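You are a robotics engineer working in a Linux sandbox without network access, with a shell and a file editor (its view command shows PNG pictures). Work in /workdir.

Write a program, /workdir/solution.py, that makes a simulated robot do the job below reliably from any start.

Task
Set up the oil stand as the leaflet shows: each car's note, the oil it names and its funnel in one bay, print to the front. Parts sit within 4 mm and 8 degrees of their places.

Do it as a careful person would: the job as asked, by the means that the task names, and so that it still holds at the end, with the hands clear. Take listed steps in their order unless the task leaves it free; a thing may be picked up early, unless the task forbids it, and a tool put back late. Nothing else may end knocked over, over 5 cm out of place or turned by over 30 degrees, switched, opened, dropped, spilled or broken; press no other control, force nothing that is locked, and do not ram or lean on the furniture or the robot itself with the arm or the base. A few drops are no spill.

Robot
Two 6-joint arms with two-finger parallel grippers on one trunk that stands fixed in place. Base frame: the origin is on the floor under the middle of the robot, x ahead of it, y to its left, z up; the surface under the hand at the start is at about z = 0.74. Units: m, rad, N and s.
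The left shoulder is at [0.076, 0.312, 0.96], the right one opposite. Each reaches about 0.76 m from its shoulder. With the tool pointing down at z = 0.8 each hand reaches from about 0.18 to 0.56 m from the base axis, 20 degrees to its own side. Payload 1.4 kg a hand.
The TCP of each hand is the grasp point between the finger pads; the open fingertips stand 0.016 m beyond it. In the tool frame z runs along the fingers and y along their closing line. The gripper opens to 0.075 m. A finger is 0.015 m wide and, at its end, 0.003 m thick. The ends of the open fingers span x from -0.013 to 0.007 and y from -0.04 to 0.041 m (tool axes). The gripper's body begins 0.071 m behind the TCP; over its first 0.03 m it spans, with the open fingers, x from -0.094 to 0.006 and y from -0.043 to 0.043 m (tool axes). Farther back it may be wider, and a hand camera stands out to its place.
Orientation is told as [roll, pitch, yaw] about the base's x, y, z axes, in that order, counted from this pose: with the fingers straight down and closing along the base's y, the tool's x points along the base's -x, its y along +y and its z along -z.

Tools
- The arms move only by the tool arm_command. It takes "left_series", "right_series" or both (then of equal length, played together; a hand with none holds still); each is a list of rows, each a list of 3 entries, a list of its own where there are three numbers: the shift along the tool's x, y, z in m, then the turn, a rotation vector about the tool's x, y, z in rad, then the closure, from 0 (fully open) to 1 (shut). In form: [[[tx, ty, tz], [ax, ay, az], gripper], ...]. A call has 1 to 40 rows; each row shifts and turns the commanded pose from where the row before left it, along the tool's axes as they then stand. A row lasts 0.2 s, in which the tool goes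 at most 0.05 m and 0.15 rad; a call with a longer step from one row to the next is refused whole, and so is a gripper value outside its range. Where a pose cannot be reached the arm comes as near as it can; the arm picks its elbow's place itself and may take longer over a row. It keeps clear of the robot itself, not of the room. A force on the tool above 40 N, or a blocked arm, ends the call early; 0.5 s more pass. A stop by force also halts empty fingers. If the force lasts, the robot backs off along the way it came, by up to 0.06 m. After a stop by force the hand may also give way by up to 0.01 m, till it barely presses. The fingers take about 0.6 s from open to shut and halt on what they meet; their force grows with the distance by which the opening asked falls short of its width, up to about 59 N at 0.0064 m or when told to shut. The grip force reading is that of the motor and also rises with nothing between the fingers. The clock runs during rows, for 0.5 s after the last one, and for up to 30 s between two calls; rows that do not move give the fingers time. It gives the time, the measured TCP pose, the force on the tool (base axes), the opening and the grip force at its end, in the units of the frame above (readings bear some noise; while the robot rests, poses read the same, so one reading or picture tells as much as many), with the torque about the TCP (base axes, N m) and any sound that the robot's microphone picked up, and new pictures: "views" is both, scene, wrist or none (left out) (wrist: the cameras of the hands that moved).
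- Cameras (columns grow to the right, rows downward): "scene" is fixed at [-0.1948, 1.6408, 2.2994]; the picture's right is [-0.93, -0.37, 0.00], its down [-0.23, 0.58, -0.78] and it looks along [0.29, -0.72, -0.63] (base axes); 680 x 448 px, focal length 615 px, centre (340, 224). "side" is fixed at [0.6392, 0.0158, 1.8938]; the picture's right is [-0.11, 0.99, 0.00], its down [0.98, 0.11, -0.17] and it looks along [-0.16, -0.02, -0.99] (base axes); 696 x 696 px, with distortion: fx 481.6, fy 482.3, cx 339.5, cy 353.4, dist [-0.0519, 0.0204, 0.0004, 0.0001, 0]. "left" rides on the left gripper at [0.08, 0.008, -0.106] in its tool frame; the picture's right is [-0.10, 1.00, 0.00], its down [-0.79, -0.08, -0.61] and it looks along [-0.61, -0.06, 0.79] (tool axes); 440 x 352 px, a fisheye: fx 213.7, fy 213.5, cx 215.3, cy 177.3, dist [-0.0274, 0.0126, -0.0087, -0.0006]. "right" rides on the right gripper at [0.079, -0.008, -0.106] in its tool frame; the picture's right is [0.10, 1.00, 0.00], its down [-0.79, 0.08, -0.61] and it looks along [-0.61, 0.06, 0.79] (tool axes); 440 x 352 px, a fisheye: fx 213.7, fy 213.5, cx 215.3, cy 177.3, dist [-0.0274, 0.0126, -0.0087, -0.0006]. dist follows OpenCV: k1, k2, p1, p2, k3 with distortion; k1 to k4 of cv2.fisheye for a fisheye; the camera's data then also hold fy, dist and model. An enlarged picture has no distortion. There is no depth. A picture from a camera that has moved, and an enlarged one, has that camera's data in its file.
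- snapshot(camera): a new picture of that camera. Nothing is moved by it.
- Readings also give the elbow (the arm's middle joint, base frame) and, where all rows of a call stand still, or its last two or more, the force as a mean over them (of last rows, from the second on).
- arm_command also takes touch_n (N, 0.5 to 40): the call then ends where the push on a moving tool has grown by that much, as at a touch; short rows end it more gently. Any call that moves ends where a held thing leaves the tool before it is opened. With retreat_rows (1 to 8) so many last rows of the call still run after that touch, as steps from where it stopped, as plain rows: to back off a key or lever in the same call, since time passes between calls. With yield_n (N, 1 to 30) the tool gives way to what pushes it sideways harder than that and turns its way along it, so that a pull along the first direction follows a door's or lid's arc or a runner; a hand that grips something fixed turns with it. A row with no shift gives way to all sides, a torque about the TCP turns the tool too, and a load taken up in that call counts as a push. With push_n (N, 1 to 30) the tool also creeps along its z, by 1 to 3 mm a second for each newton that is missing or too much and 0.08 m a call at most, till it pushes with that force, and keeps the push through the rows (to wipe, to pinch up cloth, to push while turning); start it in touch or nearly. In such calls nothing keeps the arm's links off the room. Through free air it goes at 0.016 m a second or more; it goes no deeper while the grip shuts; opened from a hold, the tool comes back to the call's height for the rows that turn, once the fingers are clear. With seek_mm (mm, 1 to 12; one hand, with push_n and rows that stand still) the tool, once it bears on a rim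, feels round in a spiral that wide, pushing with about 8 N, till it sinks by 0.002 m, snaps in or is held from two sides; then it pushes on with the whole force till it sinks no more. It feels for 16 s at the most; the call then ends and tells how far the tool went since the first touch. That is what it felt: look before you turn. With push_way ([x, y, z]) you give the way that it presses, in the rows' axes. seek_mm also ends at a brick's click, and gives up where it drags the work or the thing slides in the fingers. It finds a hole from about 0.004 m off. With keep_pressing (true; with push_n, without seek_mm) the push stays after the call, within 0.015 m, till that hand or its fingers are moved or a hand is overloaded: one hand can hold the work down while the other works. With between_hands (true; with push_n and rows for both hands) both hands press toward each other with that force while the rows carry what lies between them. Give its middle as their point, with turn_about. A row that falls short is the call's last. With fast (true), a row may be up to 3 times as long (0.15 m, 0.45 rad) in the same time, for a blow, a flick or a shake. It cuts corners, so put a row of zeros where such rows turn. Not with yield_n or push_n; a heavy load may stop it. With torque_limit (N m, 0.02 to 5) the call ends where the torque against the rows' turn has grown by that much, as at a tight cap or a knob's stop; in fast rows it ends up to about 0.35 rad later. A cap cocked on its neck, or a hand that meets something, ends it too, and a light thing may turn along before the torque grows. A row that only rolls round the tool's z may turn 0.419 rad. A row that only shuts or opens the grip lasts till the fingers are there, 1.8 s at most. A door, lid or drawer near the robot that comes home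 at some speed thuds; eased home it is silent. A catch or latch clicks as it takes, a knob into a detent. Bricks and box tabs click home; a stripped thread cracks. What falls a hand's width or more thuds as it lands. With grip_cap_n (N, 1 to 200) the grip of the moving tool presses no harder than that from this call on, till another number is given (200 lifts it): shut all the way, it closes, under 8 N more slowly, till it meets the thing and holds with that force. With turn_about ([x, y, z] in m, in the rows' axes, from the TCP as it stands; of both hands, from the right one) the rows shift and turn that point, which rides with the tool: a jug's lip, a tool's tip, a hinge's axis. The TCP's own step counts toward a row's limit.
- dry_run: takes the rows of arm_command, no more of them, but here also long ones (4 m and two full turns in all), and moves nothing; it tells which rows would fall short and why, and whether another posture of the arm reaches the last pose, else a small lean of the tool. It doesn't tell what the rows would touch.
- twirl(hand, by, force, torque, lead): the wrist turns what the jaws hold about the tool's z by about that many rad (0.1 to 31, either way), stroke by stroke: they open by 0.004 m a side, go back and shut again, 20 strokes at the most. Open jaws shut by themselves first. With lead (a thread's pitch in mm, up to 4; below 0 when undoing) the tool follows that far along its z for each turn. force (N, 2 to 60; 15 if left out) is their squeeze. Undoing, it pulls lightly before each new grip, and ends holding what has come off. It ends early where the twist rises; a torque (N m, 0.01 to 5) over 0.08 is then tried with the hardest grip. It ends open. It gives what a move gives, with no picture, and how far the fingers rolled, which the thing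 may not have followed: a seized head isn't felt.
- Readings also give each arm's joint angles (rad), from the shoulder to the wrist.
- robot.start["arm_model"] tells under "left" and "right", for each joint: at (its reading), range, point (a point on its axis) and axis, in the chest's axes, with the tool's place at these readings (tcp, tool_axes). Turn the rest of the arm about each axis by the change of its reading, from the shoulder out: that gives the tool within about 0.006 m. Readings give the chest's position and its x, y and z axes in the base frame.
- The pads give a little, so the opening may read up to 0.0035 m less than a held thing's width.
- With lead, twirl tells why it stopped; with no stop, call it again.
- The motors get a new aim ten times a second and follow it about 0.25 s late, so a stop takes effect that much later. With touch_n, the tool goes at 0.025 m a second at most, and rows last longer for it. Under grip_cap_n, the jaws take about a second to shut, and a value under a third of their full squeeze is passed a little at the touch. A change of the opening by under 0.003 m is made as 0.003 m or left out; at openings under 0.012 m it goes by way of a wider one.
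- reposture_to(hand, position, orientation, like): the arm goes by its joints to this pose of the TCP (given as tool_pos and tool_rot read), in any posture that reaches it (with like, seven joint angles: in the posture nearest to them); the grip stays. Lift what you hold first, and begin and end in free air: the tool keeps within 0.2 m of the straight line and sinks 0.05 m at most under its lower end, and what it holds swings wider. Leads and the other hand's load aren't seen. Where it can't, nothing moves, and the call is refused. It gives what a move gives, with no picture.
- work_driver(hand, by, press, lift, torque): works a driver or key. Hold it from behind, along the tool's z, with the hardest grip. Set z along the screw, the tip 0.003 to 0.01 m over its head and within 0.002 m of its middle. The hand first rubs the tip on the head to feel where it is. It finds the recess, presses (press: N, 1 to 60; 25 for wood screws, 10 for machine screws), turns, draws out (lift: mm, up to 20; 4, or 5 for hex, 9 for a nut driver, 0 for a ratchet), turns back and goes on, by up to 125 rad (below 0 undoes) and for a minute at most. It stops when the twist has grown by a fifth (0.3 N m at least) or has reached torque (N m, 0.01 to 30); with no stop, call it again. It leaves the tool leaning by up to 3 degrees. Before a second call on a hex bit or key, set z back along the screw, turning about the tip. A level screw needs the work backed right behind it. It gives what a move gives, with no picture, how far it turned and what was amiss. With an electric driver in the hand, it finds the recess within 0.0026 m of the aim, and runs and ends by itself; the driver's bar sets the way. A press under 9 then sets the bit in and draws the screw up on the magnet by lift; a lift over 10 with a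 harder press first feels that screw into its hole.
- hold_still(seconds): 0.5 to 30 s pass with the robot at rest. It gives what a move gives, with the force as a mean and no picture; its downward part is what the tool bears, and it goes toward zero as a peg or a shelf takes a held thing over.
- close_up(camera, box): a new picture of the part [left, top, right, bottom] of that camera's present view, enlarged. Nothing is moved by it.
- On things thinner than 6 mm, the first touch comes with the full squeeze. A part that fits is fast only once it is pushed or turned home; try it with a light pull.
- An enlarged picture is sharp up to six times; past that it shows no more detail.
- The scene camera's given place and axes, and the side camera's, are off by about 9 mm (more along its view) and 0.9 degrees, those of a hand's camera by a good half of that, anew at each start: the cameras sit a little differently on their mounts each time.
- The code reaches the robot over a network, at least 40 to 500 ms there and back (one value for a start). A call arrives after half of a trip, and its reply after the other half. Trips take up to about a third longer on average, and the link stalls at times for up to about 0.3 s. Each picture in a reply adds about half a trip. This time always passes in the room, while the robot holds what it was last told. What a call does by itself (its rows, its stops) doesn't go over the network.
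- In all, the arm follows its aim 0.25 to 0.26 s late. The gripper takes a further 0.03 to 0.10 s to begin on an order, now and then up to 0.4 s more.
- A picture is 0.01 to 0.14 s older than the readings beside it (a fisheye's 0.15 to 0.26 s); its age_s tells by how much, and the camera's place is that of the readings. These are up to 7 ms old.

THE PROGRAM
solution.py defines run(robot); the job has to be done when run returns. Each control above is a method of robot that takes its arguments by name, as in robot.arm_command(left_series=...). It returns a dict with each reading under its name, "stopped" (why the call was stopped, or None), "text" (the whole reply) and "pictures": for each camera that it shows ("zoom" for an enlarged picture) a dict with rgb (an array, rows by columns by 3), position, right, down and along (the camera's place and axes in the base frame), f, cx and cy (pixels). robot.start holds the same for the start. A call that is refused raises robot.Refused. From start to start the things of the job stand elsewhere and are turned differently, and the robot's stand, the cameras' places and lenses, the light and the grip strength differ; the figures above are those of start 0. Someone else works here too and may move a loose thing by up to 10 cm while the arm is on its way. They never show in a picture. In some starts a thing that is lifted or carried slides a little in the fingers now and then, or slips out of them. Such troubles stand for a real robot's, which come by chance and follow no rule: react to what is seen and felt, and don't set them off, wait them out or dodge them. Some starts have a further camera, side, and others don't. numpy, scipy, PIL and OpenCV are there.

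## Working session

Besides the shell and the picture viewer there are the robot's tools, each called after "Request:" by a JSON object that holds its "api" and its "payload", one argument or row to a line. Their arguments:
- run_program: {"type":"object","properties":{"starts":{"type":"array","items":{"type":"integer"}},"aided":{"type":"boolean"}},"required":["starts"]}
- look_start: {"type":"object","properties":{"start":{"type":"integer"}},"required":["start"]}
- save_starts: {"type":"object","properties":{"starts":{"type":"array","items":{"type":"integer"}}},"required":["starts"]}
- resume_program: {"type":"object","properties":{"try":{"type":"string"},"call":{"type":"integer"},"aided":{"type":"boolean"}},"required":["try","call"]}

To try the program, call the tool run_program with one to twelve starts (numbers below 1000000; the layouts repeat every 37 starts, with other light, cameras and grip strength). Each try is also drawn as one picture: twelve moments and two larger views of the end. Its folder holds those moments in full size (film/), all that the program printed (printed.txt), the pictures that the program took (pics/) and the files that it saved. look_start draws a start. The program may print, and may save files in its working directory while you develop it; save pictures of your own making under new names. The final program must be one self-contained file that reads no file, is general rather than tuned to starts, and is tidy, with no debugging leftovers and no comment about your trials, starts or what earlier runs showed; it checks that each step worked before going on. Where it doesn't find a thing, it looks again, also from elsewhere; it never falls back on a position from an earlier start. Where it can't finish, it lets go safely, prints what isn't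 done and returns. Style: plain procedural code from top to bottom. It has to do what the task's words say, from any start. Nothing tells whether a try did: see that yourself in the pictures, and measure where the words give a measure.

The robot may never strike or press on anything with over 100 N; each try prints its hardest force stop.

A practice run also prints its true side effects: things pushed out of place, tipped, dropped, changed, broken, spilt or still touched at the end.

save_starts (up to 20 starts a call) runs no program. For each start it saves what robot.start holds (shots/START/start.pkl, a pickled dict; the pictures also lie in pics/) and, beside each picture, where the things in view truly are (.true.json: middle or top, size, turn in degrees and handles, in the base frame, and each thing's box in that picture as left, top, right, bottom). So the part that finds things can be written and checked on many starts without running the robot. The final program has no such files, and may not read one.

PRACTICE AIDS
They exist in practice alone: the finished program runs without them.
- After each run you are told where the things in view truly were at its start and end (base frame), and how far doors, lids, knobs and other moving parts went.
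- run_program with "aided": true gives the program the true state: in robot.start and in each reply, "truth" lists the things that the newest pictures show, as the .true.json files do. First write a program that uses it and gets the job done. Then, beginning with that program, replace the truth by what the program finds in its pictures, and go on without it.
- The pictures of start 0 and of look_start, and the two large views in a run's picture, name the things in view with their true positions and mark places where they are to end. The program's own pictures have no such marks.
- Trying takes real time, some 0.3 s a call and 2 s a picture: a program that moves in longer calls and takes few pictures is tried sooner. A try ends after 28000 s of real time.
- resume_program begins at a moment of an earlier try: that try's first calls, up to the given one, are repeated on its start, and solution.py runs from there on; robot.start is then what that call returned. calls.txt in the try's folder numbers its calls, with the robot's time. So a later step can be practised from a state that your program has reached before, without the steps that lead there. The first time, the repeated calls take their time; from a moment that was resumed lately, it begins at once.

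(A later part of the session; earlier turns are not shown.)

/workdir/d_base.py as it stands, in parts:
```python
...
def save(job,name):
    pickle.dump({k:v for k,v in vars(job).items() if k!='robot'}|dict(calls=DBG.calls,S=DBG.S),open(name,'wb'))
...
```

View /workdir/runs/045_start752/film.png

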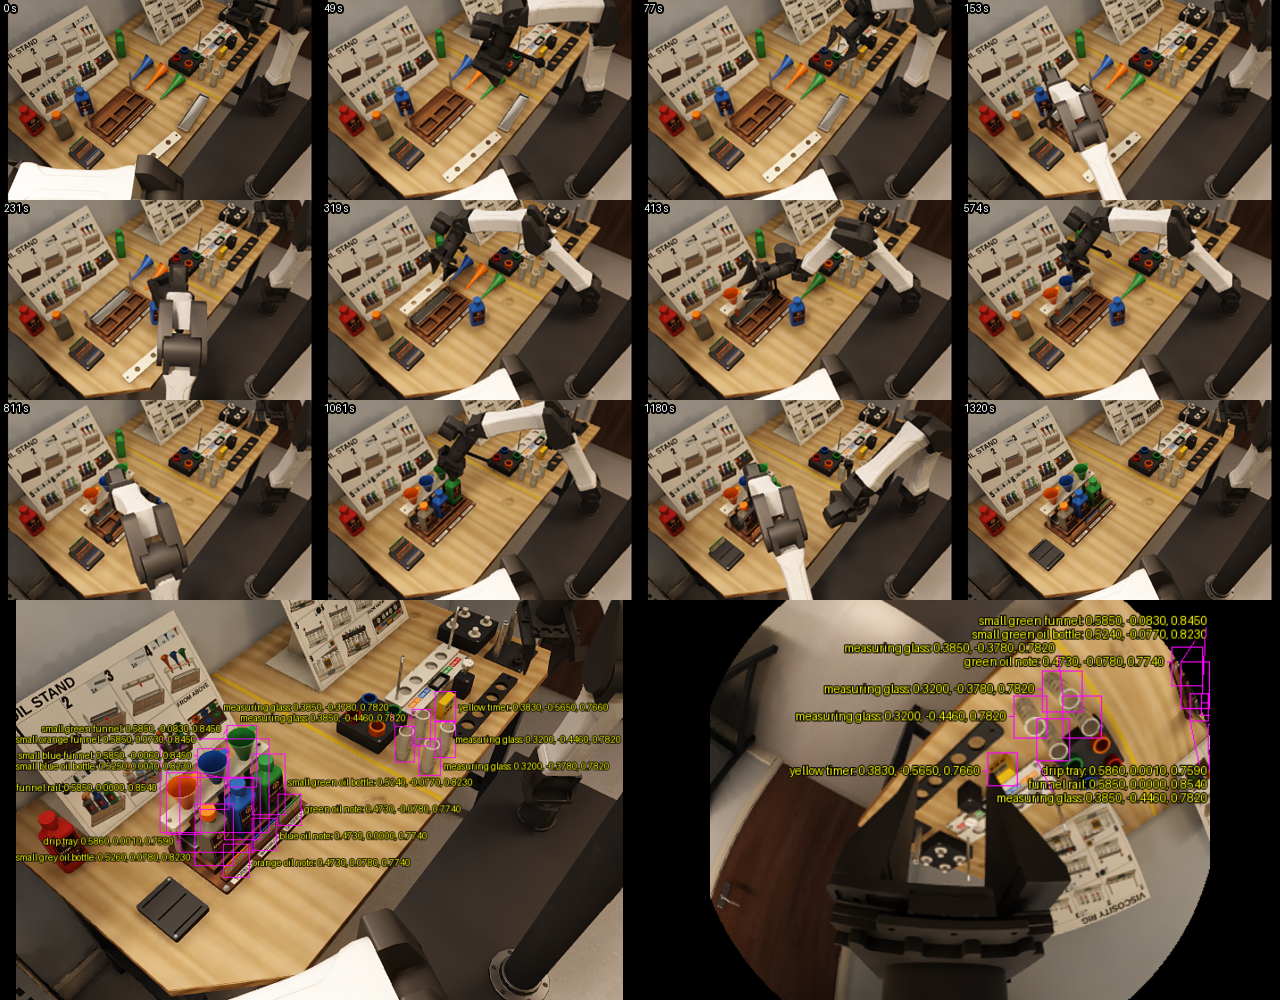

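```bash
cd /workdir; for d in runs/045_*; do echo $d; cat $d/printed.txt | head; done; md5sum solution.py
```

```text
runs/045_start411
The oil stand is set up.
runs/045_start523
The oil stand is set up.
runs/045_start640
The oil stand is set up.
runs/045_start752
The oil stand is set up.
runs/045_start864
The oil stand is set up.
2be46be3075ae69edc89ea19da3147b2  solution.py
```

Request:
{"api": "run_program", "payload": {
  "starts": [1017,1130,1242,1355,1468],
  "aided": false
}}

```text
start 1017: the program ran to its end; ended at 1635 s after 523 calls; force stops 0; side effects: none; picture: runs/046_start1017/film.png
truly, at the start (base frame, m): drip tray middle [0.402, 0.164, 0.749], turned -83.0 degrees; funnel rail middle [0.316, 0.081, 0.746], turned -85.0 degrees; orange oil note middle [0.51, 0.265, 0.768], turned -90.0 degrees; small grey oil bottle middle [0.647, 0.137, 0.813], turned -65.0 degrees; small orange funnel middle [0.545, -0.182, 0.76], turned 33.0 degrees; blue oil note middle [0.468, 0.265, 0.768], turned -90.0 degrees; small blue oil bottle middle [0.676, 0.253, 0.813], turned 171.0 degrees; small blue funnel middle [0.63, -0.182, 0.76], turned 33.0 degrees; green oil note middle [0.552, 0.265, 0.768], turned -90.0 degrees; small green oil bottle middle [0.347, -0.255, 0.813], turned 66.0 degrees; small green funnel middle [0.45, -0.182, 0.76], turned 147.0 degrees; measuring glass middle [0.32, -0.328, 0.782], turned -90.0 degrees; measuring glass middle [0.385, -0.328, 0.782], turned -90.0 degrees; orange flow cup middle [0.459, -0.328, 0.771], turned -90.0 degrees; spray bottle middle [0.609, 0.62, 1.083], turned -70.0 degrees; measuring glass middle [0.32, -0.396, 0.782], turned -90.0 degrees
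truly, at the end (base frame, m): drip tray middle [0.584, 0.051, 0.759], turned -90.0 degrees; funnel rail middle [0.585, 0.05, 0.854], turned -90.0 degrees; orange oil note middle [0.473, 0.128, 0.774], turned -90.0 degrees; small grey oil bottle middle [0.526, 0.128, 0.823], turned -89.0 degrees; small orange funnel middle [0.585, 0.123, 0.845], turned -88.0 degrees; blue oil note middle [0.473, 0.051, 0.774], turned -90.0 degrees; small blue oil bottle middle [0.525, 0.05, 0.823], turned -90.0 degrees; small blue funnel middle [0.586, 0.046, 0.845], turned -89.0 degrees; green oil note middle [0.473, -0.027, 0.774], turned -90.0 degrees; small green oil bottle middle [0.524, -0.027, 0.823], turned -90.0 degrees; small green funnel middle [0.585, -0.033, 0.845], turned -89.0 degrees; measuring glass middle [0.32, -0.396, 0.782], turned -90.0 degrees; measuring glass middle [0.32, -0.328, 0.782], turned -90.0 degrees; measuring glass middle [0.385, -0.396, 0.782], turned -90.0 degrees; yellow timer middle [0.383, -0.515, 0.766], turned -90.0 degrees; cup bridge middle [0.313, -0.6, 0.745], turned -90.0 degrees
the left arm ended early: stopped in row 9 (left hand): the held thing left the tool; the commanded pose is now the measured one
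The oil stand is set up.

start 1130: the program ran to its end; ended at 1209 s after 449 calls; force stops 0; side effects: none; picture: runs/046_start1130/film.png
truly, at the start (base frame, m): drip tray middle [0.35, 0.019, 0.749], turned -92.0 degrees; funnel rail middle [0.275, -0.013, 0.746], turned -86.0 degrees; orange oil note middle [0.46, 0.215, 0.768], turned -90.0 degrees; small grey oil bottle middle [0.598, 0.179, 0.813], turned -131.0 degrees; small orange funnel middle [0.495, -0.232, 0.76], turned 33.0 degrees; blue oil note middle [0.418, 0.215, 0.768], turned -90.0 degrees; small blue oil bottle middle [0.624, -0.022, 0.813], turned 61.0 degrees; small blue funnel middle [0.58, -0.232, 0.76], turned 33.0 degrees; green oil note middle [0.502, 0.215, 0.768], turned -90.0 degrees; small green oil bottle middle [0.733, -0.33, 0.813], turned -174.0 degrees; small green funnel middle [0.4, -0.232, 0.76], turned 147.0 degrees; measuring glass middle [0.27, -0.446, 0.782], turned -90.0 degrees; measuring glass middle [0.335, -0.446, 0.782], turned -90.0 degrees; measuring glass middle [0.27, -0.378, 0.782], turned -90.0 degrees; measuring glass middle [0.335, -0.378, 0.782], turned -90.0 degrees; yellow timer middle [0.333, -0.565, 0.766], turned -90.0 degrees
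truly, at the end (base frame, m): drip tray middle [0.535, -0.001, 0.759], turned -90.0 degrees; funnel rail middle [0.535, 0.0, 0.854], turned -90.0 degrees; orange oil note middle [0.423, 0.079, 0.774], turned -90.0 degrees; small grey oil bottle middle [0.476, 0.078, 0.823], turned -90.0 degrees; small orange funnel middle [0.534, 0.073, 0.845], turned -91.0 degrees; blue oil note middle [0.423, 0.0, 0.774], turned -90.0 degrees; small blue oil bottle middle [0.476, 0.0, 0.823], turned -90.0 degrees; small blue funnel middle [0.535, -0.005, 0.845], turned -88.0 degrees; green oil note middle [0.423, -0.078, 0.774], turned -90.0 degrees; small green oil bottle middle [0.476, -0.077, 0.823], turned -88.0 degrees; small green funnel middle [0.535, -0.083, 0.845], turned -89.0 degrees; measuring glass middle [0.27, -0.446, 0.782], turned -90.0 degrees; measuring glass middle [0.27, -0.378, 0.782], turned -90.0 degrees; measuring glass middle [0.335, -0.446, 0.782], turned -90.0 degrees; measuring glass middle [0.335, -0.378, 0.782], turned -90.0 degrees; dial thermometer middle [0.337, -0.659, 0.791], turned -90.0 degrees
truly, parts that move: spray bottle trigger turns from 0 (shut) to 20 (open) degrees: -0 at the start, -0 to -0 on the way, -0 at the end
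the drip tray is not where it was
the drip tray is not where it was
The oil stand is set up.

start 1242: the program ran to its end; ended at 1137 s after 392 calls; force stops 0; side effects: none; picture: runs/046_start1242/film.png
truly, at the start (base frame, m): drip tray middle [0.317, 0.04, 0.749], turned -89.0 degrees; funnel rail middle [0.236, -0.014, 0.746], turned 95.0 degrees; orange oil note middle [0.41, 0.265, 0.768], turned -90.0 degrees; small grey oil bottle middle [0.286, 0.219, 0.813], turned 108.0 degrees; small orange funnel middle [0.445, -0.182, 0.76], turned 33.0 degrees; blue oil note middle [0.368, 0.265, 0.768], turned -90.0 degrees; small blue oil bottle middle [0.545, 0.326, 0.813], turned 39.0 degrees; small blue funnel middle [0.53, -0.182, 0.76], turned 33.0 degrees; green oil note middle [0.452, 0.265, 0.768], turned -90.0 degrees; small green oil bottle middle [0.696, -0.255, 0.813], turned -119.0 degrees; small green funnel middle [0.35, -0.182, 0.76], turned 147.0 degrees; measuring glass middle [0.285, -0.328, 0.782], turned -90.0 degrees; measuring glass middle [0.22, -0.328, 0.782], turned -90.0 degrees; orange flow cup middle [0.359, -0.328, 0.771], turned -90.0 degrees; red flow cup middle [0.427, -0.328, 0.771], turned -90.0 degrees; measuring glass middle [0.285, -0.396, 0.782], turned -90.0 degrees
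truly, at the end (base frame, m): drip tray middle [0.486, 0.05, 0.759], turned -90.0 degrees; funnel rail middle [0.485, 0.05, 0.854], turned 90.0 degrees; orange oil note middle [0.373, 0.128, 0.774], turned -90.0 degrees; small grey oil bottle middle [0.425, 0.129, 0.823], turned -90.0 degrees; small orange funnel middle [0.485, 0.124, 0.845], turned -88.0 degrees; blue oil note middle [0.373, 0.051, 0.774], turned -90.0 degrees; small blue oil bottle middle [0.424, 0.05, 0.823], turned -90.0 degrees; small blue funnel middle [0.485, 0.045, 0.845], turned -89.0 degrees; green oil note middle [0.373, -0.028, 0.774], turned -90.0 degrees; small green oil bottle middle [0.425, -0.027, 0.823], turned -91.0 degrees; small green funnel middle [0.485, -0.033, 0.845], turned -91.0 degrees; measuring glass middle [0.22, -0.396, 0.782], turned -90.0 degrees; dial thermometer middle [0.287, -0.609, 0.791], turned -90.0 degrees; measuring glass middle [0.285, -0.396, 0.782], turned -90.0 degrees; yellow timer middle [0.283, -0.515, 0.766], turned -90.0 degrees; measuring glass middle [0.22, -0.328, 0.782], turned -90.0 degrees
truly, parts that move: spray bottle trigger turns from 0 (shut) to 20 (open) degrees: -0 at the start, -0 to -0 on the way, -0 at the end
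The oil stand is set up.

start 1355: the program ran to its end; ended at 1298 s after 452 calls; force stops 0; side effects: none; picture: runs/046_start1355/film.png
truly, at the start (base frame, m): drip tray middle [0.402, 0.105, 0.749], turned -80.0 degrees; funnel rail middle [0.312, 0.039, 0.746], turned -89.0 degrees; orange oil note middle [0.51, 0.315, 0.768], turned -90.0 degrees; small grey oil bottle middle [0.4, 0.268, 0.813], turned 145.0 degrees; small orange funnel middle [0.545, -0.132, 0.76], turned 33.0 degrees; blue oil note middle [0.468, 0.315, 0.768], turned -90.0 degrees; small blue oil bottle middle [0.658, 0.36, 0.813], turned -75.0 degrees; small blue funnel middle [0.63, -0.132, 0.76], turned 33.0 degrees; green oil note middle [0.552, 0.315, 0.768], turned -90.0 degrees; small green oil bottle middle [0.677, 0.147, 0.813], turned -79.0 degrees; small green funnel middle [0.45, -0.132, 0.76], turned 147.0 degrees; measuring glass middle [0.32, -0.346, 0.782], turned -90.0 degrees; measuring glass middle [0.385, -0.346, 0.782], turned -90.0 degrees; dial thermometer middle [0.387, -0.559, 0.791], turned -90.0 degrees; yellow timer middle [0.383, -0.465, 0.766], turned -90.0 degrees; measuring glass middle [0.32, -0.278, 0.782], turned -90.0 degrees
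truly, at the end (base frame, m): drip tray middle [0.584, 0.1, 0.759], turned -90.0 degrees; funnel rail middle [0.585, 0.1, 0.854], turned -90.0 degrees; orange oil note middle [0.473, 0.178, 0.774], turned -90.0 degrees; small grey oil bottle middle [0.526, 0.179, 0.823], turned -92.0 degrees; small orange funnel middle [0.585, 0.173, 0.845], turned -89.0 degrees; blue oil note middle [0.473, 0.101, 0.774], turned -90.0 degrees; small blue oil bottle middle [0.526, 0.099, 0.823], turned -89.0 degrees; small blue funnel middle [0.585, 0.095, 0.845], turned -89.0 degrees; green oil note middle [0.473, 0.022, 0.774], turned -90.0 degrees; small green oil bottle middle [0.526, 0.022, 0.823], turned -89.0 degrees; small green funnel middle [0.585, 0.017, 0.845], turned -88.0 degrees; dial thermometer middle [0.387, -0.559, 0.791], turned -90.0 degrees; measuring glass middle [0.32, -0.346, 0.782], turned -90.0 degrees; cup bridge middle [0.313, -0.55, 0.745], turned -90.0 degrees; yellow timer middle [0.383, -0.465, 0.766], turned -90.0 degrees; measuring glass middle [0.32, -0.278, 0.782], turned -90.0 degrees
The oil stand is set up.

start 1468: the program ran to its end; ended at 1392 s after 484 calls; force stops 0; side effects: none; picture: runs/046_start1468/film.png
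truly, at the start (base frame, m): drip tray middle [0.31, 0.118, 0.749], turned -86.0 degrees; funnel rail middle [0.228, 0.02, 0.746], turned 97.0 degrees; orange oil note middle [0.41, 0.265, 0.768], turned -90.0 degrees; small grey oil bottle middle [0.544, 0.057, 0.813], turned -87.0 degrees; small orange funnel middle [0.445, -0.182, 0.76], turned 33.0 degrees; blue oil note middle [0.368, 0.265, 0.768], turned -90.0 degrees; small blue oil bottle middle [0.506, 0.241, 0.813], turned 47.0 degrees; small blue funnel middle [0.53, -0.182, 0.76], turned 33.0 degrees; green oil note middle [0.452, 0.265, 0.768], turned -90.0 degrees; small green oil bottle middle [0.561, -0.328, 0.813], turned 70.0 degrees; small green funnel middle [0.35, -0.182, 0.76], turned 147.0 degrees; measuring glass middle [0.285, -0.328, 0.782], turned -90.0 degrees; measuring glass middle [0.22, -0.328, 0.782], turned -90.0 degrees; orange flow cup middle [0.359, -0.328, 0.771], turned -90.0 degrees; red flow cup middle [0.427, -0.328, 0.771], turned -90.0 degrees; measuring glass middle [0.285, -0.396, 0.782], turned -90.0 degrees
truly, at the end (base frame, m): drip tray middle [0.483, 0.05, 0.759], turned -90.0 degrees; funnel rail middle [0.485, 0.05, 0.854], turned 90.0 degrees; orange oil note middle [0.373, 0.127, 0.774], turned -90.0 degrees; small grey oil bottle middle [0.426, 0.128, 0.823], turned -90.0 degrees; small orange funnel middle [0.485, 0.123, 0.845], turned -90.0 degrees; blue oil note middle [0.373, 0.049, 0.774], turned -90.0 degrees; small blue oil bottle middle [0.425, 0.049, 0.823], turned -91.0 degrees; small blue funnel middle [0.485, 0.045, 0.845], turned -89.0 degrees; green oil note middle [0.373, -0.029, 0.774], turned -90.0 degrees; small green oil bottle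 middle [0.424, -0.028, 0.823], turned -91.0 degrees; small green funnel middle [0.485, -0.033, 0.845], turned -91.0 degrees; measuring glass middle [0.22, -0.396, 0.782], turned -90.0 degrees; dial thermometer middle [0.287, -0.609, 0.791], turned -90.0 degrees; measuring glass middle [0.285, -0.396, 0.782], turned -90.0 degrees; yellow timer middle [0.283, -0.515, 0.766], turned -90.0 degrees; measuring glass middle [0.22, -0.328, 0.782], turned -90.0 degrees
truly, parts that move: spray bottle trigger turns from 0 (shut) to 20 (open) degrees: -0 at the start, -0 to -0 on the way, -0 at the end
The oil stand is set up.
```

```bash
cd /workdir; ls runs/046_start1017 runs/046_start1017/film; ls runs/046_start1017/pics | wc -l; grep -n -i "left the tool\|thud\|stopped" runs/046_start1017/calls.txt | cut -c1-260 | head; head -3 runs/046_start1017/calls.txt | cut -c1-200; for d in runs/045_* runs/046_*; do echo $d $(grep -c -i "thud" $d/calls.txt) $(ls $d | tr '\n' ' '); done
```

```text
runs/046_start1017:
calls.txt
film
film.png
pics
printed.txt
solution.py

runs/046_start1017/film:
00_0s.png
01_47s.png
02_84s.png
03_184s.png
04_261s.png
05_370s.png
06_519s.png
07_729s.png
08_956s.png
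09_1232s.png
10_1444s.png
11_1635s.png
284
1 3.7 s arm_command
2 8.6 s arm_command
3 13.0 s arm_command
runs/045_start411 0 calls.txt film film.png pics printed.txt solution.py
runs/045_start523 0 calls.txt film film.png pics printed.txt solution.py
runs/045_start640 0 calls.txt film film.png pics printed.txt solution.py
runs/045_start752 0 calls.txt film film.png pics printed.txt solution.py
runs/045_start864 0 calls.txt film film.png pics printed.txt solution.py
runs/046_start1017 0 calls.txt film film.png pics printed.txt solution.py
runs/046_start1130 0 calls.txt film film.png pics printed.txt solution.py
runs/046_start1242 0 calls.txt film film.png pics printed.txt solution.py
runs/046_start1355 0 calls.txt film film.png pics printed.txt solution.py
runs/046_start1468 0 calls.txt film film.png pics printed.txt solution.py
```

View /workdir/runs/046_start1017/film.png

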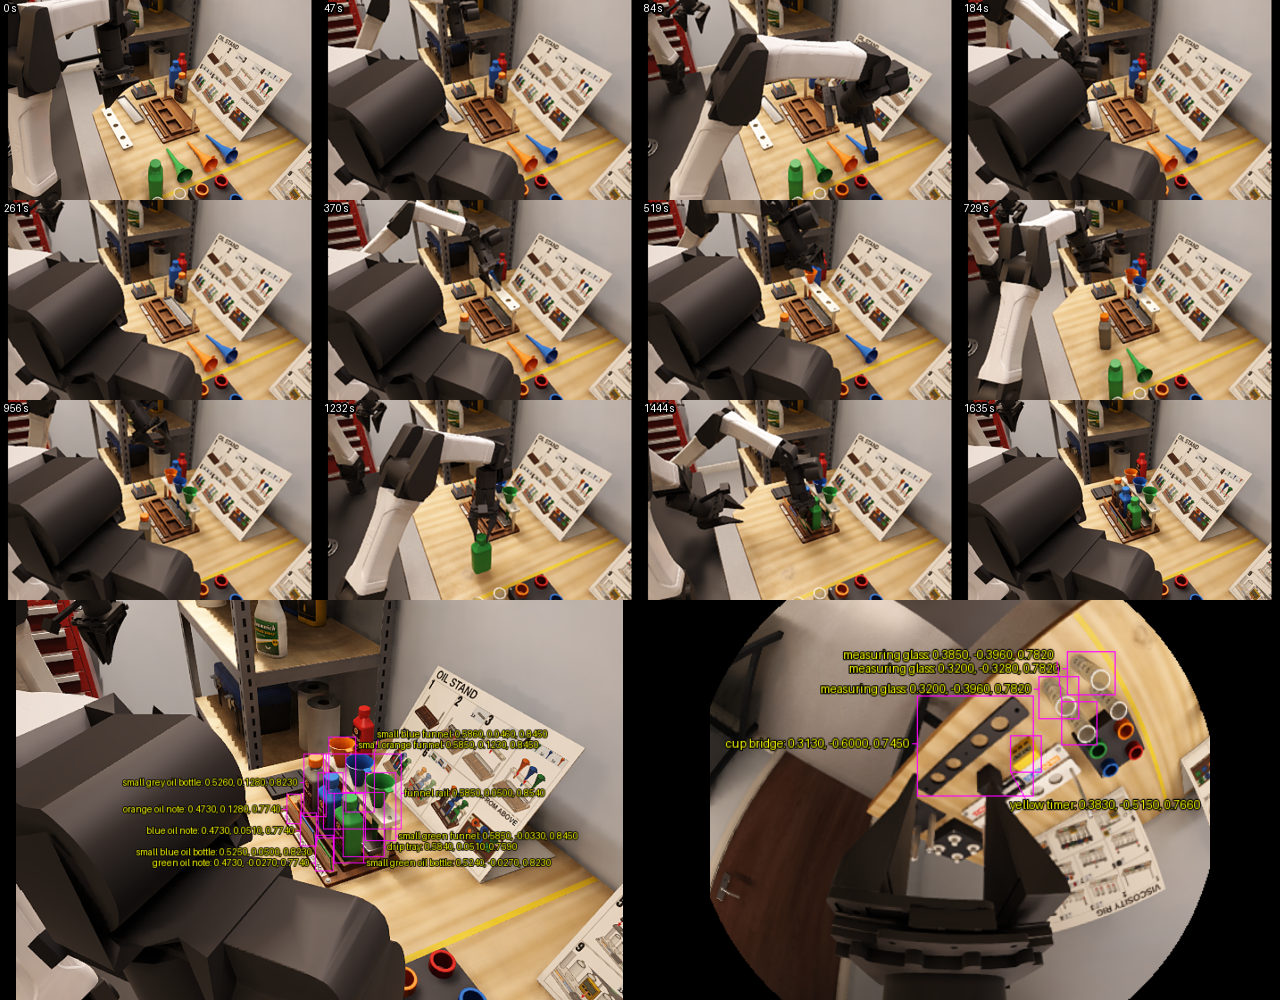

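View /workdir/runs/046_start1130/film.png

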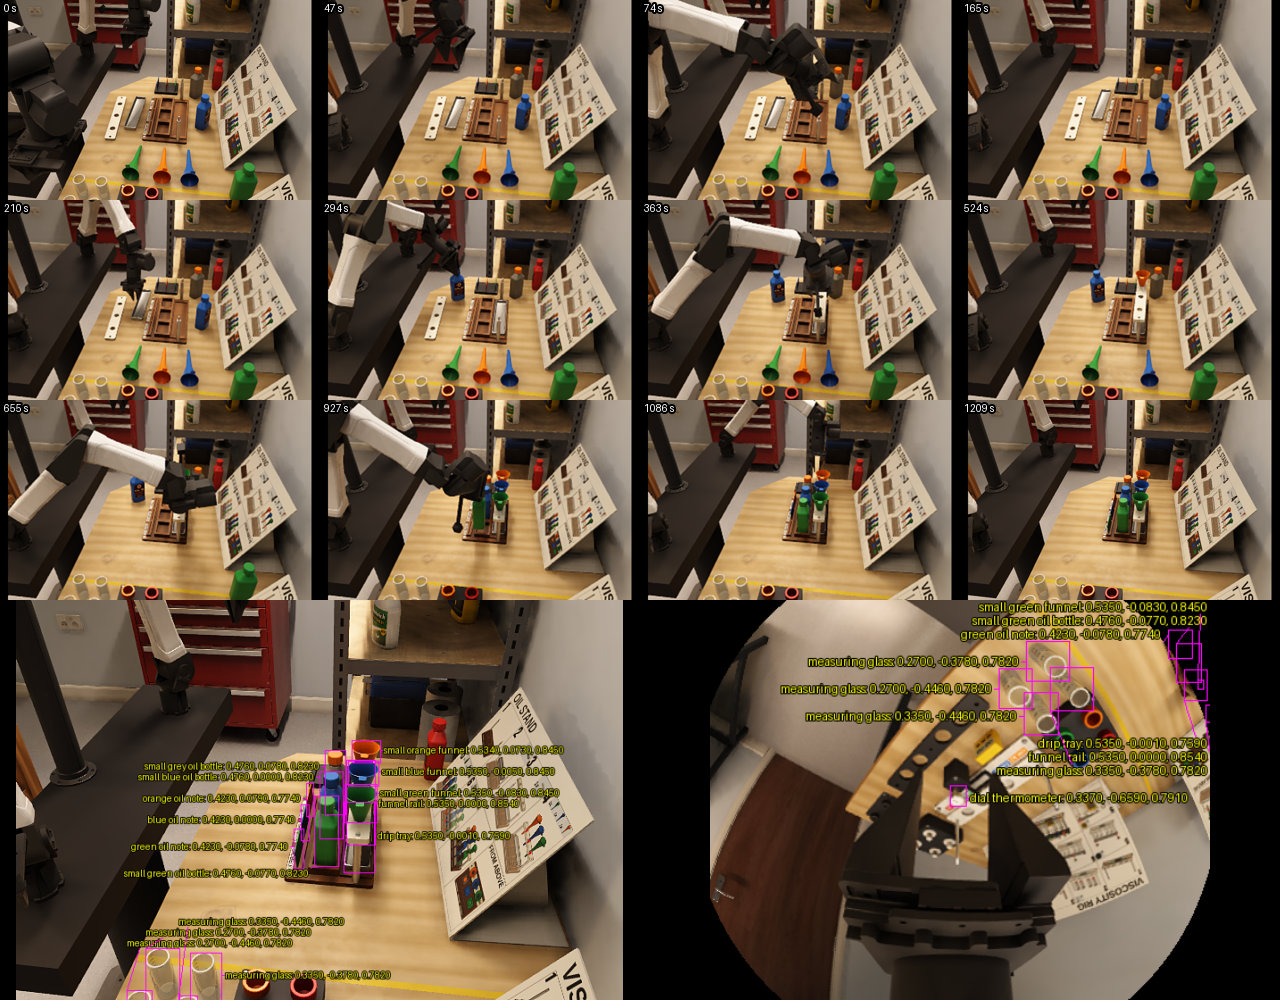

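```bash
cd /workdir; python - <<'E'
from PIL import Image, ImageDraw
import glob,os
fs=['03_184s','04_261s','05_370s','08_956s']
ims=[Image.open(f'runs/046_start1017/film/{f}.png') for f in fs]
print(ims[0].size)
w,h=ims[0].size
S=Image.new('RGB',(1400,900))
for i,im in enumerate(ims):
    c=im.crop((int(w*.3),int(h*.15),int(w*.8),int(h*.8))).resize((700,450),Image.LANCZOS)
    ImageDraw.Draw(c).text((5,5),fs[i],fill=(255,255,0)); S.paste(c,((i%2)*700,(i//2)*450))
S.save('v/s1017.png')
E
ls runs/046_start1017/pics | grep png | tr '\n' ' '; echo; cat runs/046_start1017/calls.txt | awk '{printf "%s:%s ",$1,$2}' | cut -c1-2500
```

```text
(640, 400)
000_left.png 000_right.png 000_scene.png 000_side.png 005_left.png 008_left.png 011_left.png 014_left.png 017_left.png 020_left.png 024_right.png 028_right.png 031_right.png 034_right.png 036_right.png 040_right.png 046_left.png 058_left.png 061_left.png 064_left.png 068_left.png 076_left.png 080_left.png 085_left.png 090_left.png 094_right.png 099_left.png 106_left.png 112_left.png 116_left.png 121_left.png 125_left.png 133_left.png 138_left.png 142_left.png 147_left.png 151_right.png 156_right.png 165_right.png 170_right.png 176_right.png 180_right.png 184_left.png 187_left.png 189_left.png 192_left.png 194_left.png 199_right.png 204_right.png 210_right.png 214_left.png 218_right.png 226_right.png 230_right.png 238_right.png 242_right.png 244_right.png 248_right.png 253_right.png 259_right.png 261_right.png 265_right.png 272_right.png 276_right.png 284_right.png 288_right.png 291_right.png 299_right.png 301_left.png 307_left.png 308_right.png 311_right.png 315_left.png 318_right.png 322_left.png 328_left.png 334_left.png 336_left.png 338_left.png 341_right.png 345_left.png 348_right.png 352_left.png 360_left.png 365_left.png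 370_left.png 374_left.png 377_left.png 386_left.png 389_left.png 395_left.png 399_left.png 402_left.png 410_left.png 415_left.png 422_left.png 426_left.png 430_right.png 440_right.png 445_right.png 449_right.png 453_right.png 457_left.png 464_left.png 466_right.png 468_left.png 469_right.png 473_left.png 474_right.png 478_left.png 479_right.png 483_left.png 490_left.png 493_right.png 498_left.png 499_right.png 506_left.png 507_right.png 511_left.png 512_right.png 516_left.png 522_left.png 525_right.png 528_left.png 529_right.png 536_left.png 537_right.png 542_left.png 543_right.png 547_left.png 548_right.png 552_left.png 553_right.png 557_left.png 560_right.png 563_left.png 566_left.png 568_left.png 570_left.png 573_right.png 577_left.png 580_right.png 
1:3.7 2:8.6 3:13.0 4:14.0 5:18.4 6:19.4 7:22.7 8:23.8 9:30.6 10:31.6 11:39.2 12:40.3 13:47.2 14:48.2 15:55.4 16:59.7 17:60.7 18:66.8 19:68.0 20:72.5 21:73.6 22:78.5 23:79.6 24:83.3 25:84.4 26:89.8 27:90.9 28:126.5 29:128.1 30:134.4 31:135.5 32:137.9 33:139.4 34:140.9 35:142.8 36:145.7 37:146.8 38:148.1 39:149.4 40:151.7 41:152.7 42:159.9 43:161.0 44:169.7 45:170.8 46:184.3 47:190.6 48:191.7 49:194.2 50:196.0 51:198.0 52:199.6 53:205.5 54:206.6 55:210.5 56:212.6 57:214.8 58:215.9 59:218.6 60:220.9 61:227.6 62:228.8 63:230.5 64:232.1 65:234.2 66:235.2 67:243.1 68:249.1 69:250.2 70:261.3 71:262.8 72:268.4 73:269.4 74:271.9 75:273.6 76:275.5 77:277.8 78:288.4 79:289.4 80:292.3 81:294.4 82:296.5 83:298.8 84:299.9 85:302.8 86:304.9 87:306.3 88:307.4 89:309.6 90:310.9 91:312.9 92:314.0 93:327.4 94:330.1 95:331.1 96:333.6 97:335.7 98:337.4 99:339.1 100:341.0 101:350.5 102:351.7 103:354.1 104:356.1 105:358.6 106:361.1 107:362.1 108:364.8 109:366.8 110:368.4 111:369.5 112:371.2 113:372.5 114:374.5 115:375.8 116:383.5 117:392.3 118:393.4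 119:404.1 120:413.2 121:415.7 122:416.8 123:419.6 124:421.9 125:423.5 126:426.2 127:427.8 128:437.4 129:441.1 130:442.2 131:445.1 132:447.6 133:450.1 134:452.7 135:453.8 136:456.8 137:459.3 138:461.2 139:464.6 140:465.7 141:467.6 142:468.9 143:471.6 144:472.6 145:481.2 146:486.8 147:487.8 148:497.8 149:499.9 150:501.1 151:508.7 152:509.8 153:518.8 154:519.9 155:524.7 156:525.7 157:537.5 158:538.5 159:546.4 160:547.5 161:550.4 162:552.2 163:554.1 164:562.0 165:563.0 166:565.5 167:567.0 168:568.3 169:569.5 170:572.0 171:573.1 172:580.3 173:587.4 174:588.5 175:603.1 176:604.4 177:609.8 178:610.8 179:613.3 180:614.8 181:617.2 182:618.9 183:628.3 184:632.2 185:633.2 186:636.1 187:638.4 188:640.7 189:641.7 190:645.1 191:647.4 192:649.7 193:652.1 194:654.0 195:657.5 196:658.6 197:661.3 198:662.4 199:664.7 200:665.8 201:674.4 202:675.4 203:678.7 204:684.4 205:685.5 206:688.9 207:690.5 208:692.4 209:700.1 210:701.1 211:703.7 212:705.1 213:706.6 214:707.8 215:709.9 216:711.0 217:717.1 218:718.1 219:729.1 220:733.9 221:735.0 222:738.5 223:740.2 224:742.5 225:744.1 226:753.7 227:759.4 228:760.5 229:762.9 230:765.0 231:767.1 232:768.2 233:770.9 234:773.1 235:775.2 236:777.3 237:779.6 238:783.2 239:784.3 240:785.9 241:787.2 242:789.6 243:790.7 244:792.9 245:801.0 246:802.1 247:805.0 248:807.1 249:809.2 250:810.6 251:812.8 252:816.8 253:817.9 254:823.7 255:824.9 256:828.2 257:829.5 258:830.8 259:832.0 260:834.2 261:835.3 262:836.6 263:842.0 264:847
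```

View /workdir/v/s1017.png

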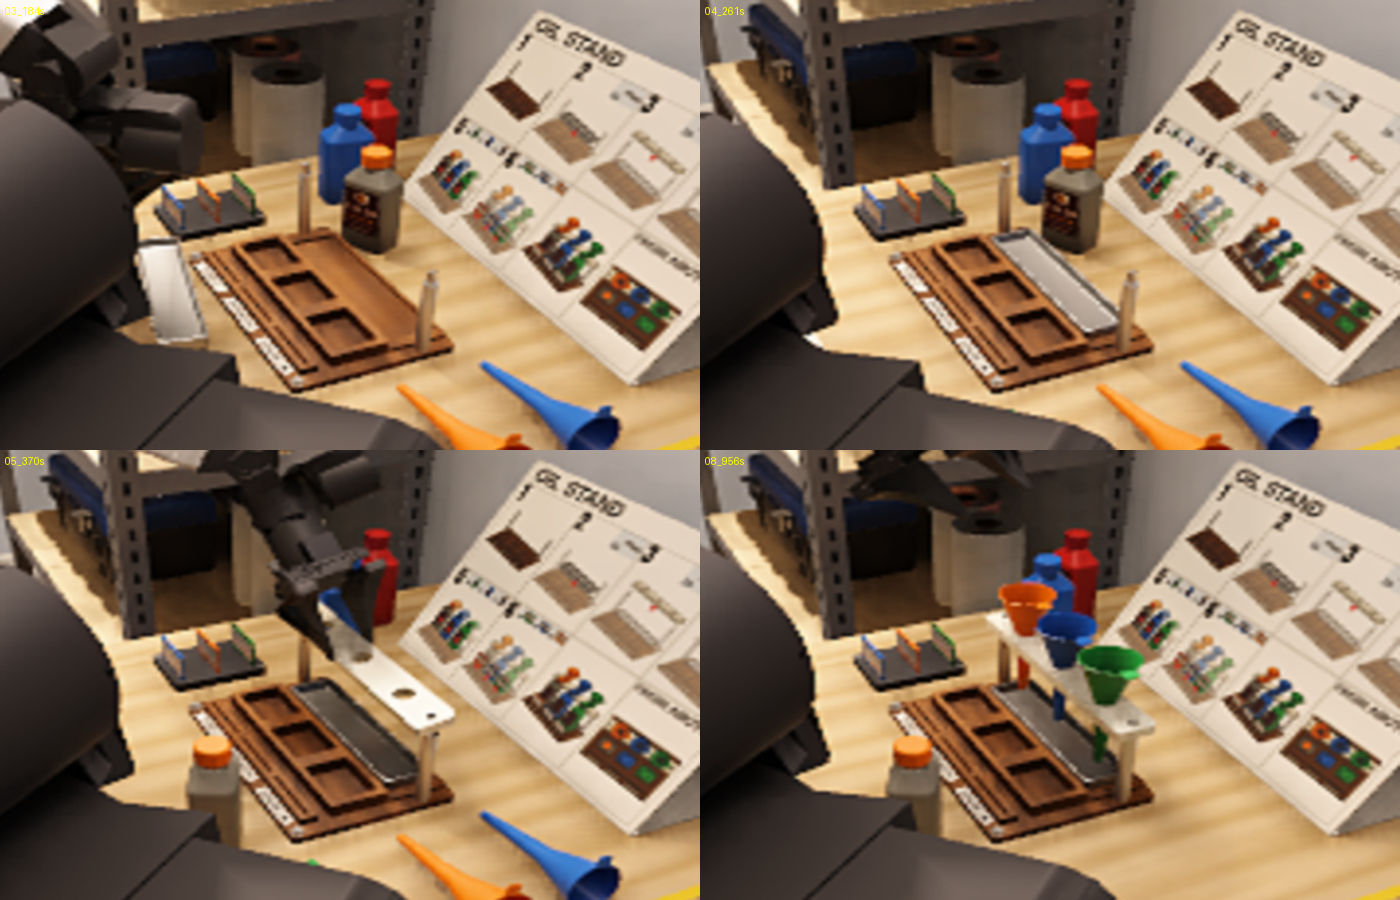

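```bash
cd /workdir; python - <<'E'
from PIL import Image, ImageDraw
fs=['046','058','061','064','068','076']
S=Image.new('RGB',(1320,704))
for i,f in enumerate(fs):
    im=Image.open(f'runs/046_start1017/pics/{f}_left.png').convert('RGB').resize((440,352))
    ImageDraw.Draw(im).text((5,5),f,fill=(255,255,0)); S.paste(im,((i%3)*440,(i//3)*352))
S.save('v/s1017b.png')
E
cat > t40.py <<'E'
import numpy as np
# end poses copied from the run reports: tray, rail, (note, bottle, funnel) x 3; x, y, z, yaw
R={411:((.46,.215),[(536,-1,759,-90),(535,0,854,90),(423,78,774,-90),(476,77,823,-90),(534,73,845,-87),(423,0,774,-90),(474,1,823,-91),(535,-5,845,-90),(423,-79,774,-90),(476,-78,823,-92),(535,-83,845,-91)]),
523:((.46,.265),[(537,51,759,90),(535,50,854,90),(423,128,774,-90),(476,127,823,-92),(534,123,845,-92),(423,51,774,-90),(475,50,823,-89),(535,45,845,-88),(423,-28,774,-90),(475,-29,823,-89),(535,-33,845,-92)]),
640:((.51,.265),[(585,51,759,-90),(585,50,854,-90),(473,128,774,-90),(526,128,823,-89),(584,123,845,-87),(473,51,774,-90),(525,49,823,-89),(585,46,845,-93),(473,-28,774,-90),(526,-29,823,-91),(584,-33,845,-91)]),
752:((.51,.215),[(586,1,759,90),(585,0,854,-90),(473,78,774,-90),(526,78,823,-89),(585,73,845,-92),(473,0,774,-90),(525,1,823,-91),(585,-6,845,-89),(473,-78,774,-90),(524,-77,823,-91),(585,-83,845,-88)]),
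864:((.41,.265),[(486,50,759,-90),(485,50,854,-90),(373,128,774,-90),(424,127,823,-89),(485,123,845,-89),(373,50,774,-90),(424,49,823,-90),(485,45,845,-89),(373,-29,774,-90),(425,-28,823,-92),(485,-33,845,-89)]),
1017:((.51,.265),[(584,51,759,-90),(585,50,854,-90),(473,128,774,-90),(526,128,823,-89),(585,123,845,-88),(473,51,774,-90),(525,50,823,-90),(586,46,845,-89),(473,-27,774,-90),(524,-27,823,-90),(585,-33,845,-89)]),
1130:((.46,.215),[(535,-1,759,-90),(535,0,854,-90),(423,79,774,-90),(476,78,823,-90),(534,73,845,-91),(423,0,774,-90),(476,0,823,-90),(535,-5,845,-88),(423,-78,774,-90),(476,-77,823,-88),(535,-83,845,-89)]),
1242:((.41,.265),[(486,50,759,-90),(485,50,854,90),(373,128,774,-90),(425,129,823,-90),(485,124,845,-88),(373,51,774,-90),(424,50,823,-90),(485,45,845,-89),(373,-28,774,-90),(425,-27,823,-91),(485,-33,845,-91)]),
1355:((.51,.315),[(584,100,759,-90),(585,100,854,-90),(473,178,774,-90),(526,179,823,-92),(585,173,845,-89),(473,101,774,-90),(526,99,823,-89),(585,95,845,-89),(473,22,774,-90),(526,22,823,-89),(585,17,845,-88)]),
1468:((.41,.265),[(483,50,759,-90),(485,50,854,90),(373,127,774,-90),(426,128,823,-90),(485,123,845,-90),(373,49,774,-90),(425,49,823,-91),(485,45,845,-89),(373,-29,774,-90),(424,-28,823,-91),(485,-33,845,-91)])}
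G=[(49.5,0,19),(49.5,0,114)]+[p for y in (78,0,-78) for p in ((-60.5,y,34),(-10.5,y,83),(49.5,y-5,104.5))]
for s,((x,y),P) in R.items():
    P=np.array(P,float); d=np.linalg.norm(P[:,:3]-(x*1e3+25.5,y*1e3-215,740)-G,axis=1)
    a=np.abs(P[:,3]+90); a[:2]=np.minimum(a[:2],np.abs(a[:2]-180))
    print(s,'max mm %.1f'%d.max(),'max deg %.0f'%a.max())
E
python t40.py; md5sum solution.py runs/04[56]_*/solution.py | awk '{print $1}' | sort | uniq -c; grep -nE "open\(|pickle|truth|DBG|note\(\"|show\(" solution.py | head
```

```text
411 max mm 2.2 max deg 3
523 max mm 2.2 max deg 2
640 max mm 2.2 max deg 3
752 max mm 2.0 max deg 2
864 max mm 2.2 max deg 2
1017 max mm 2.2 max deg 2
1130 max mm 2.2 max deg 2
1242 max mm 2.2 max deg 2
1355 max mm 2.2 max deg 2
1468 max mm 2.2 max deg 1
     11 2be46be3075ae69edc89ea19da3147b2
```

View /workdir/v/s1017b.png

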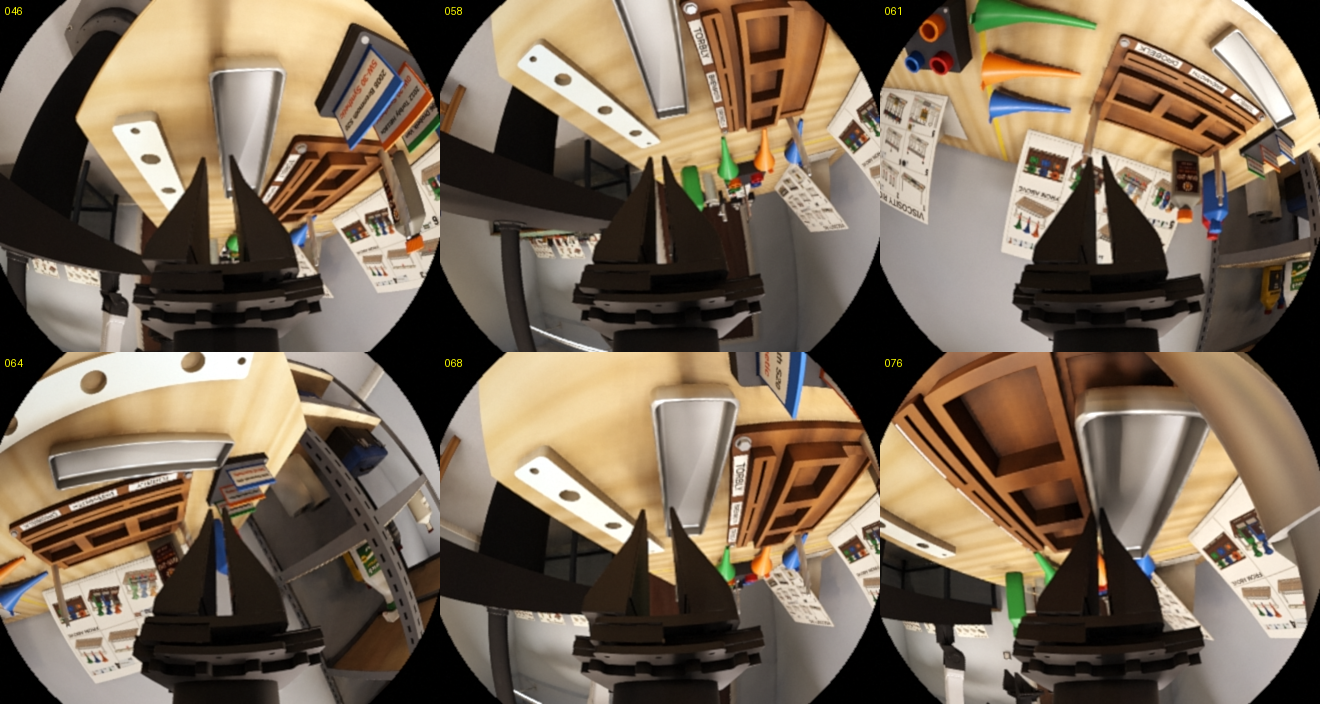

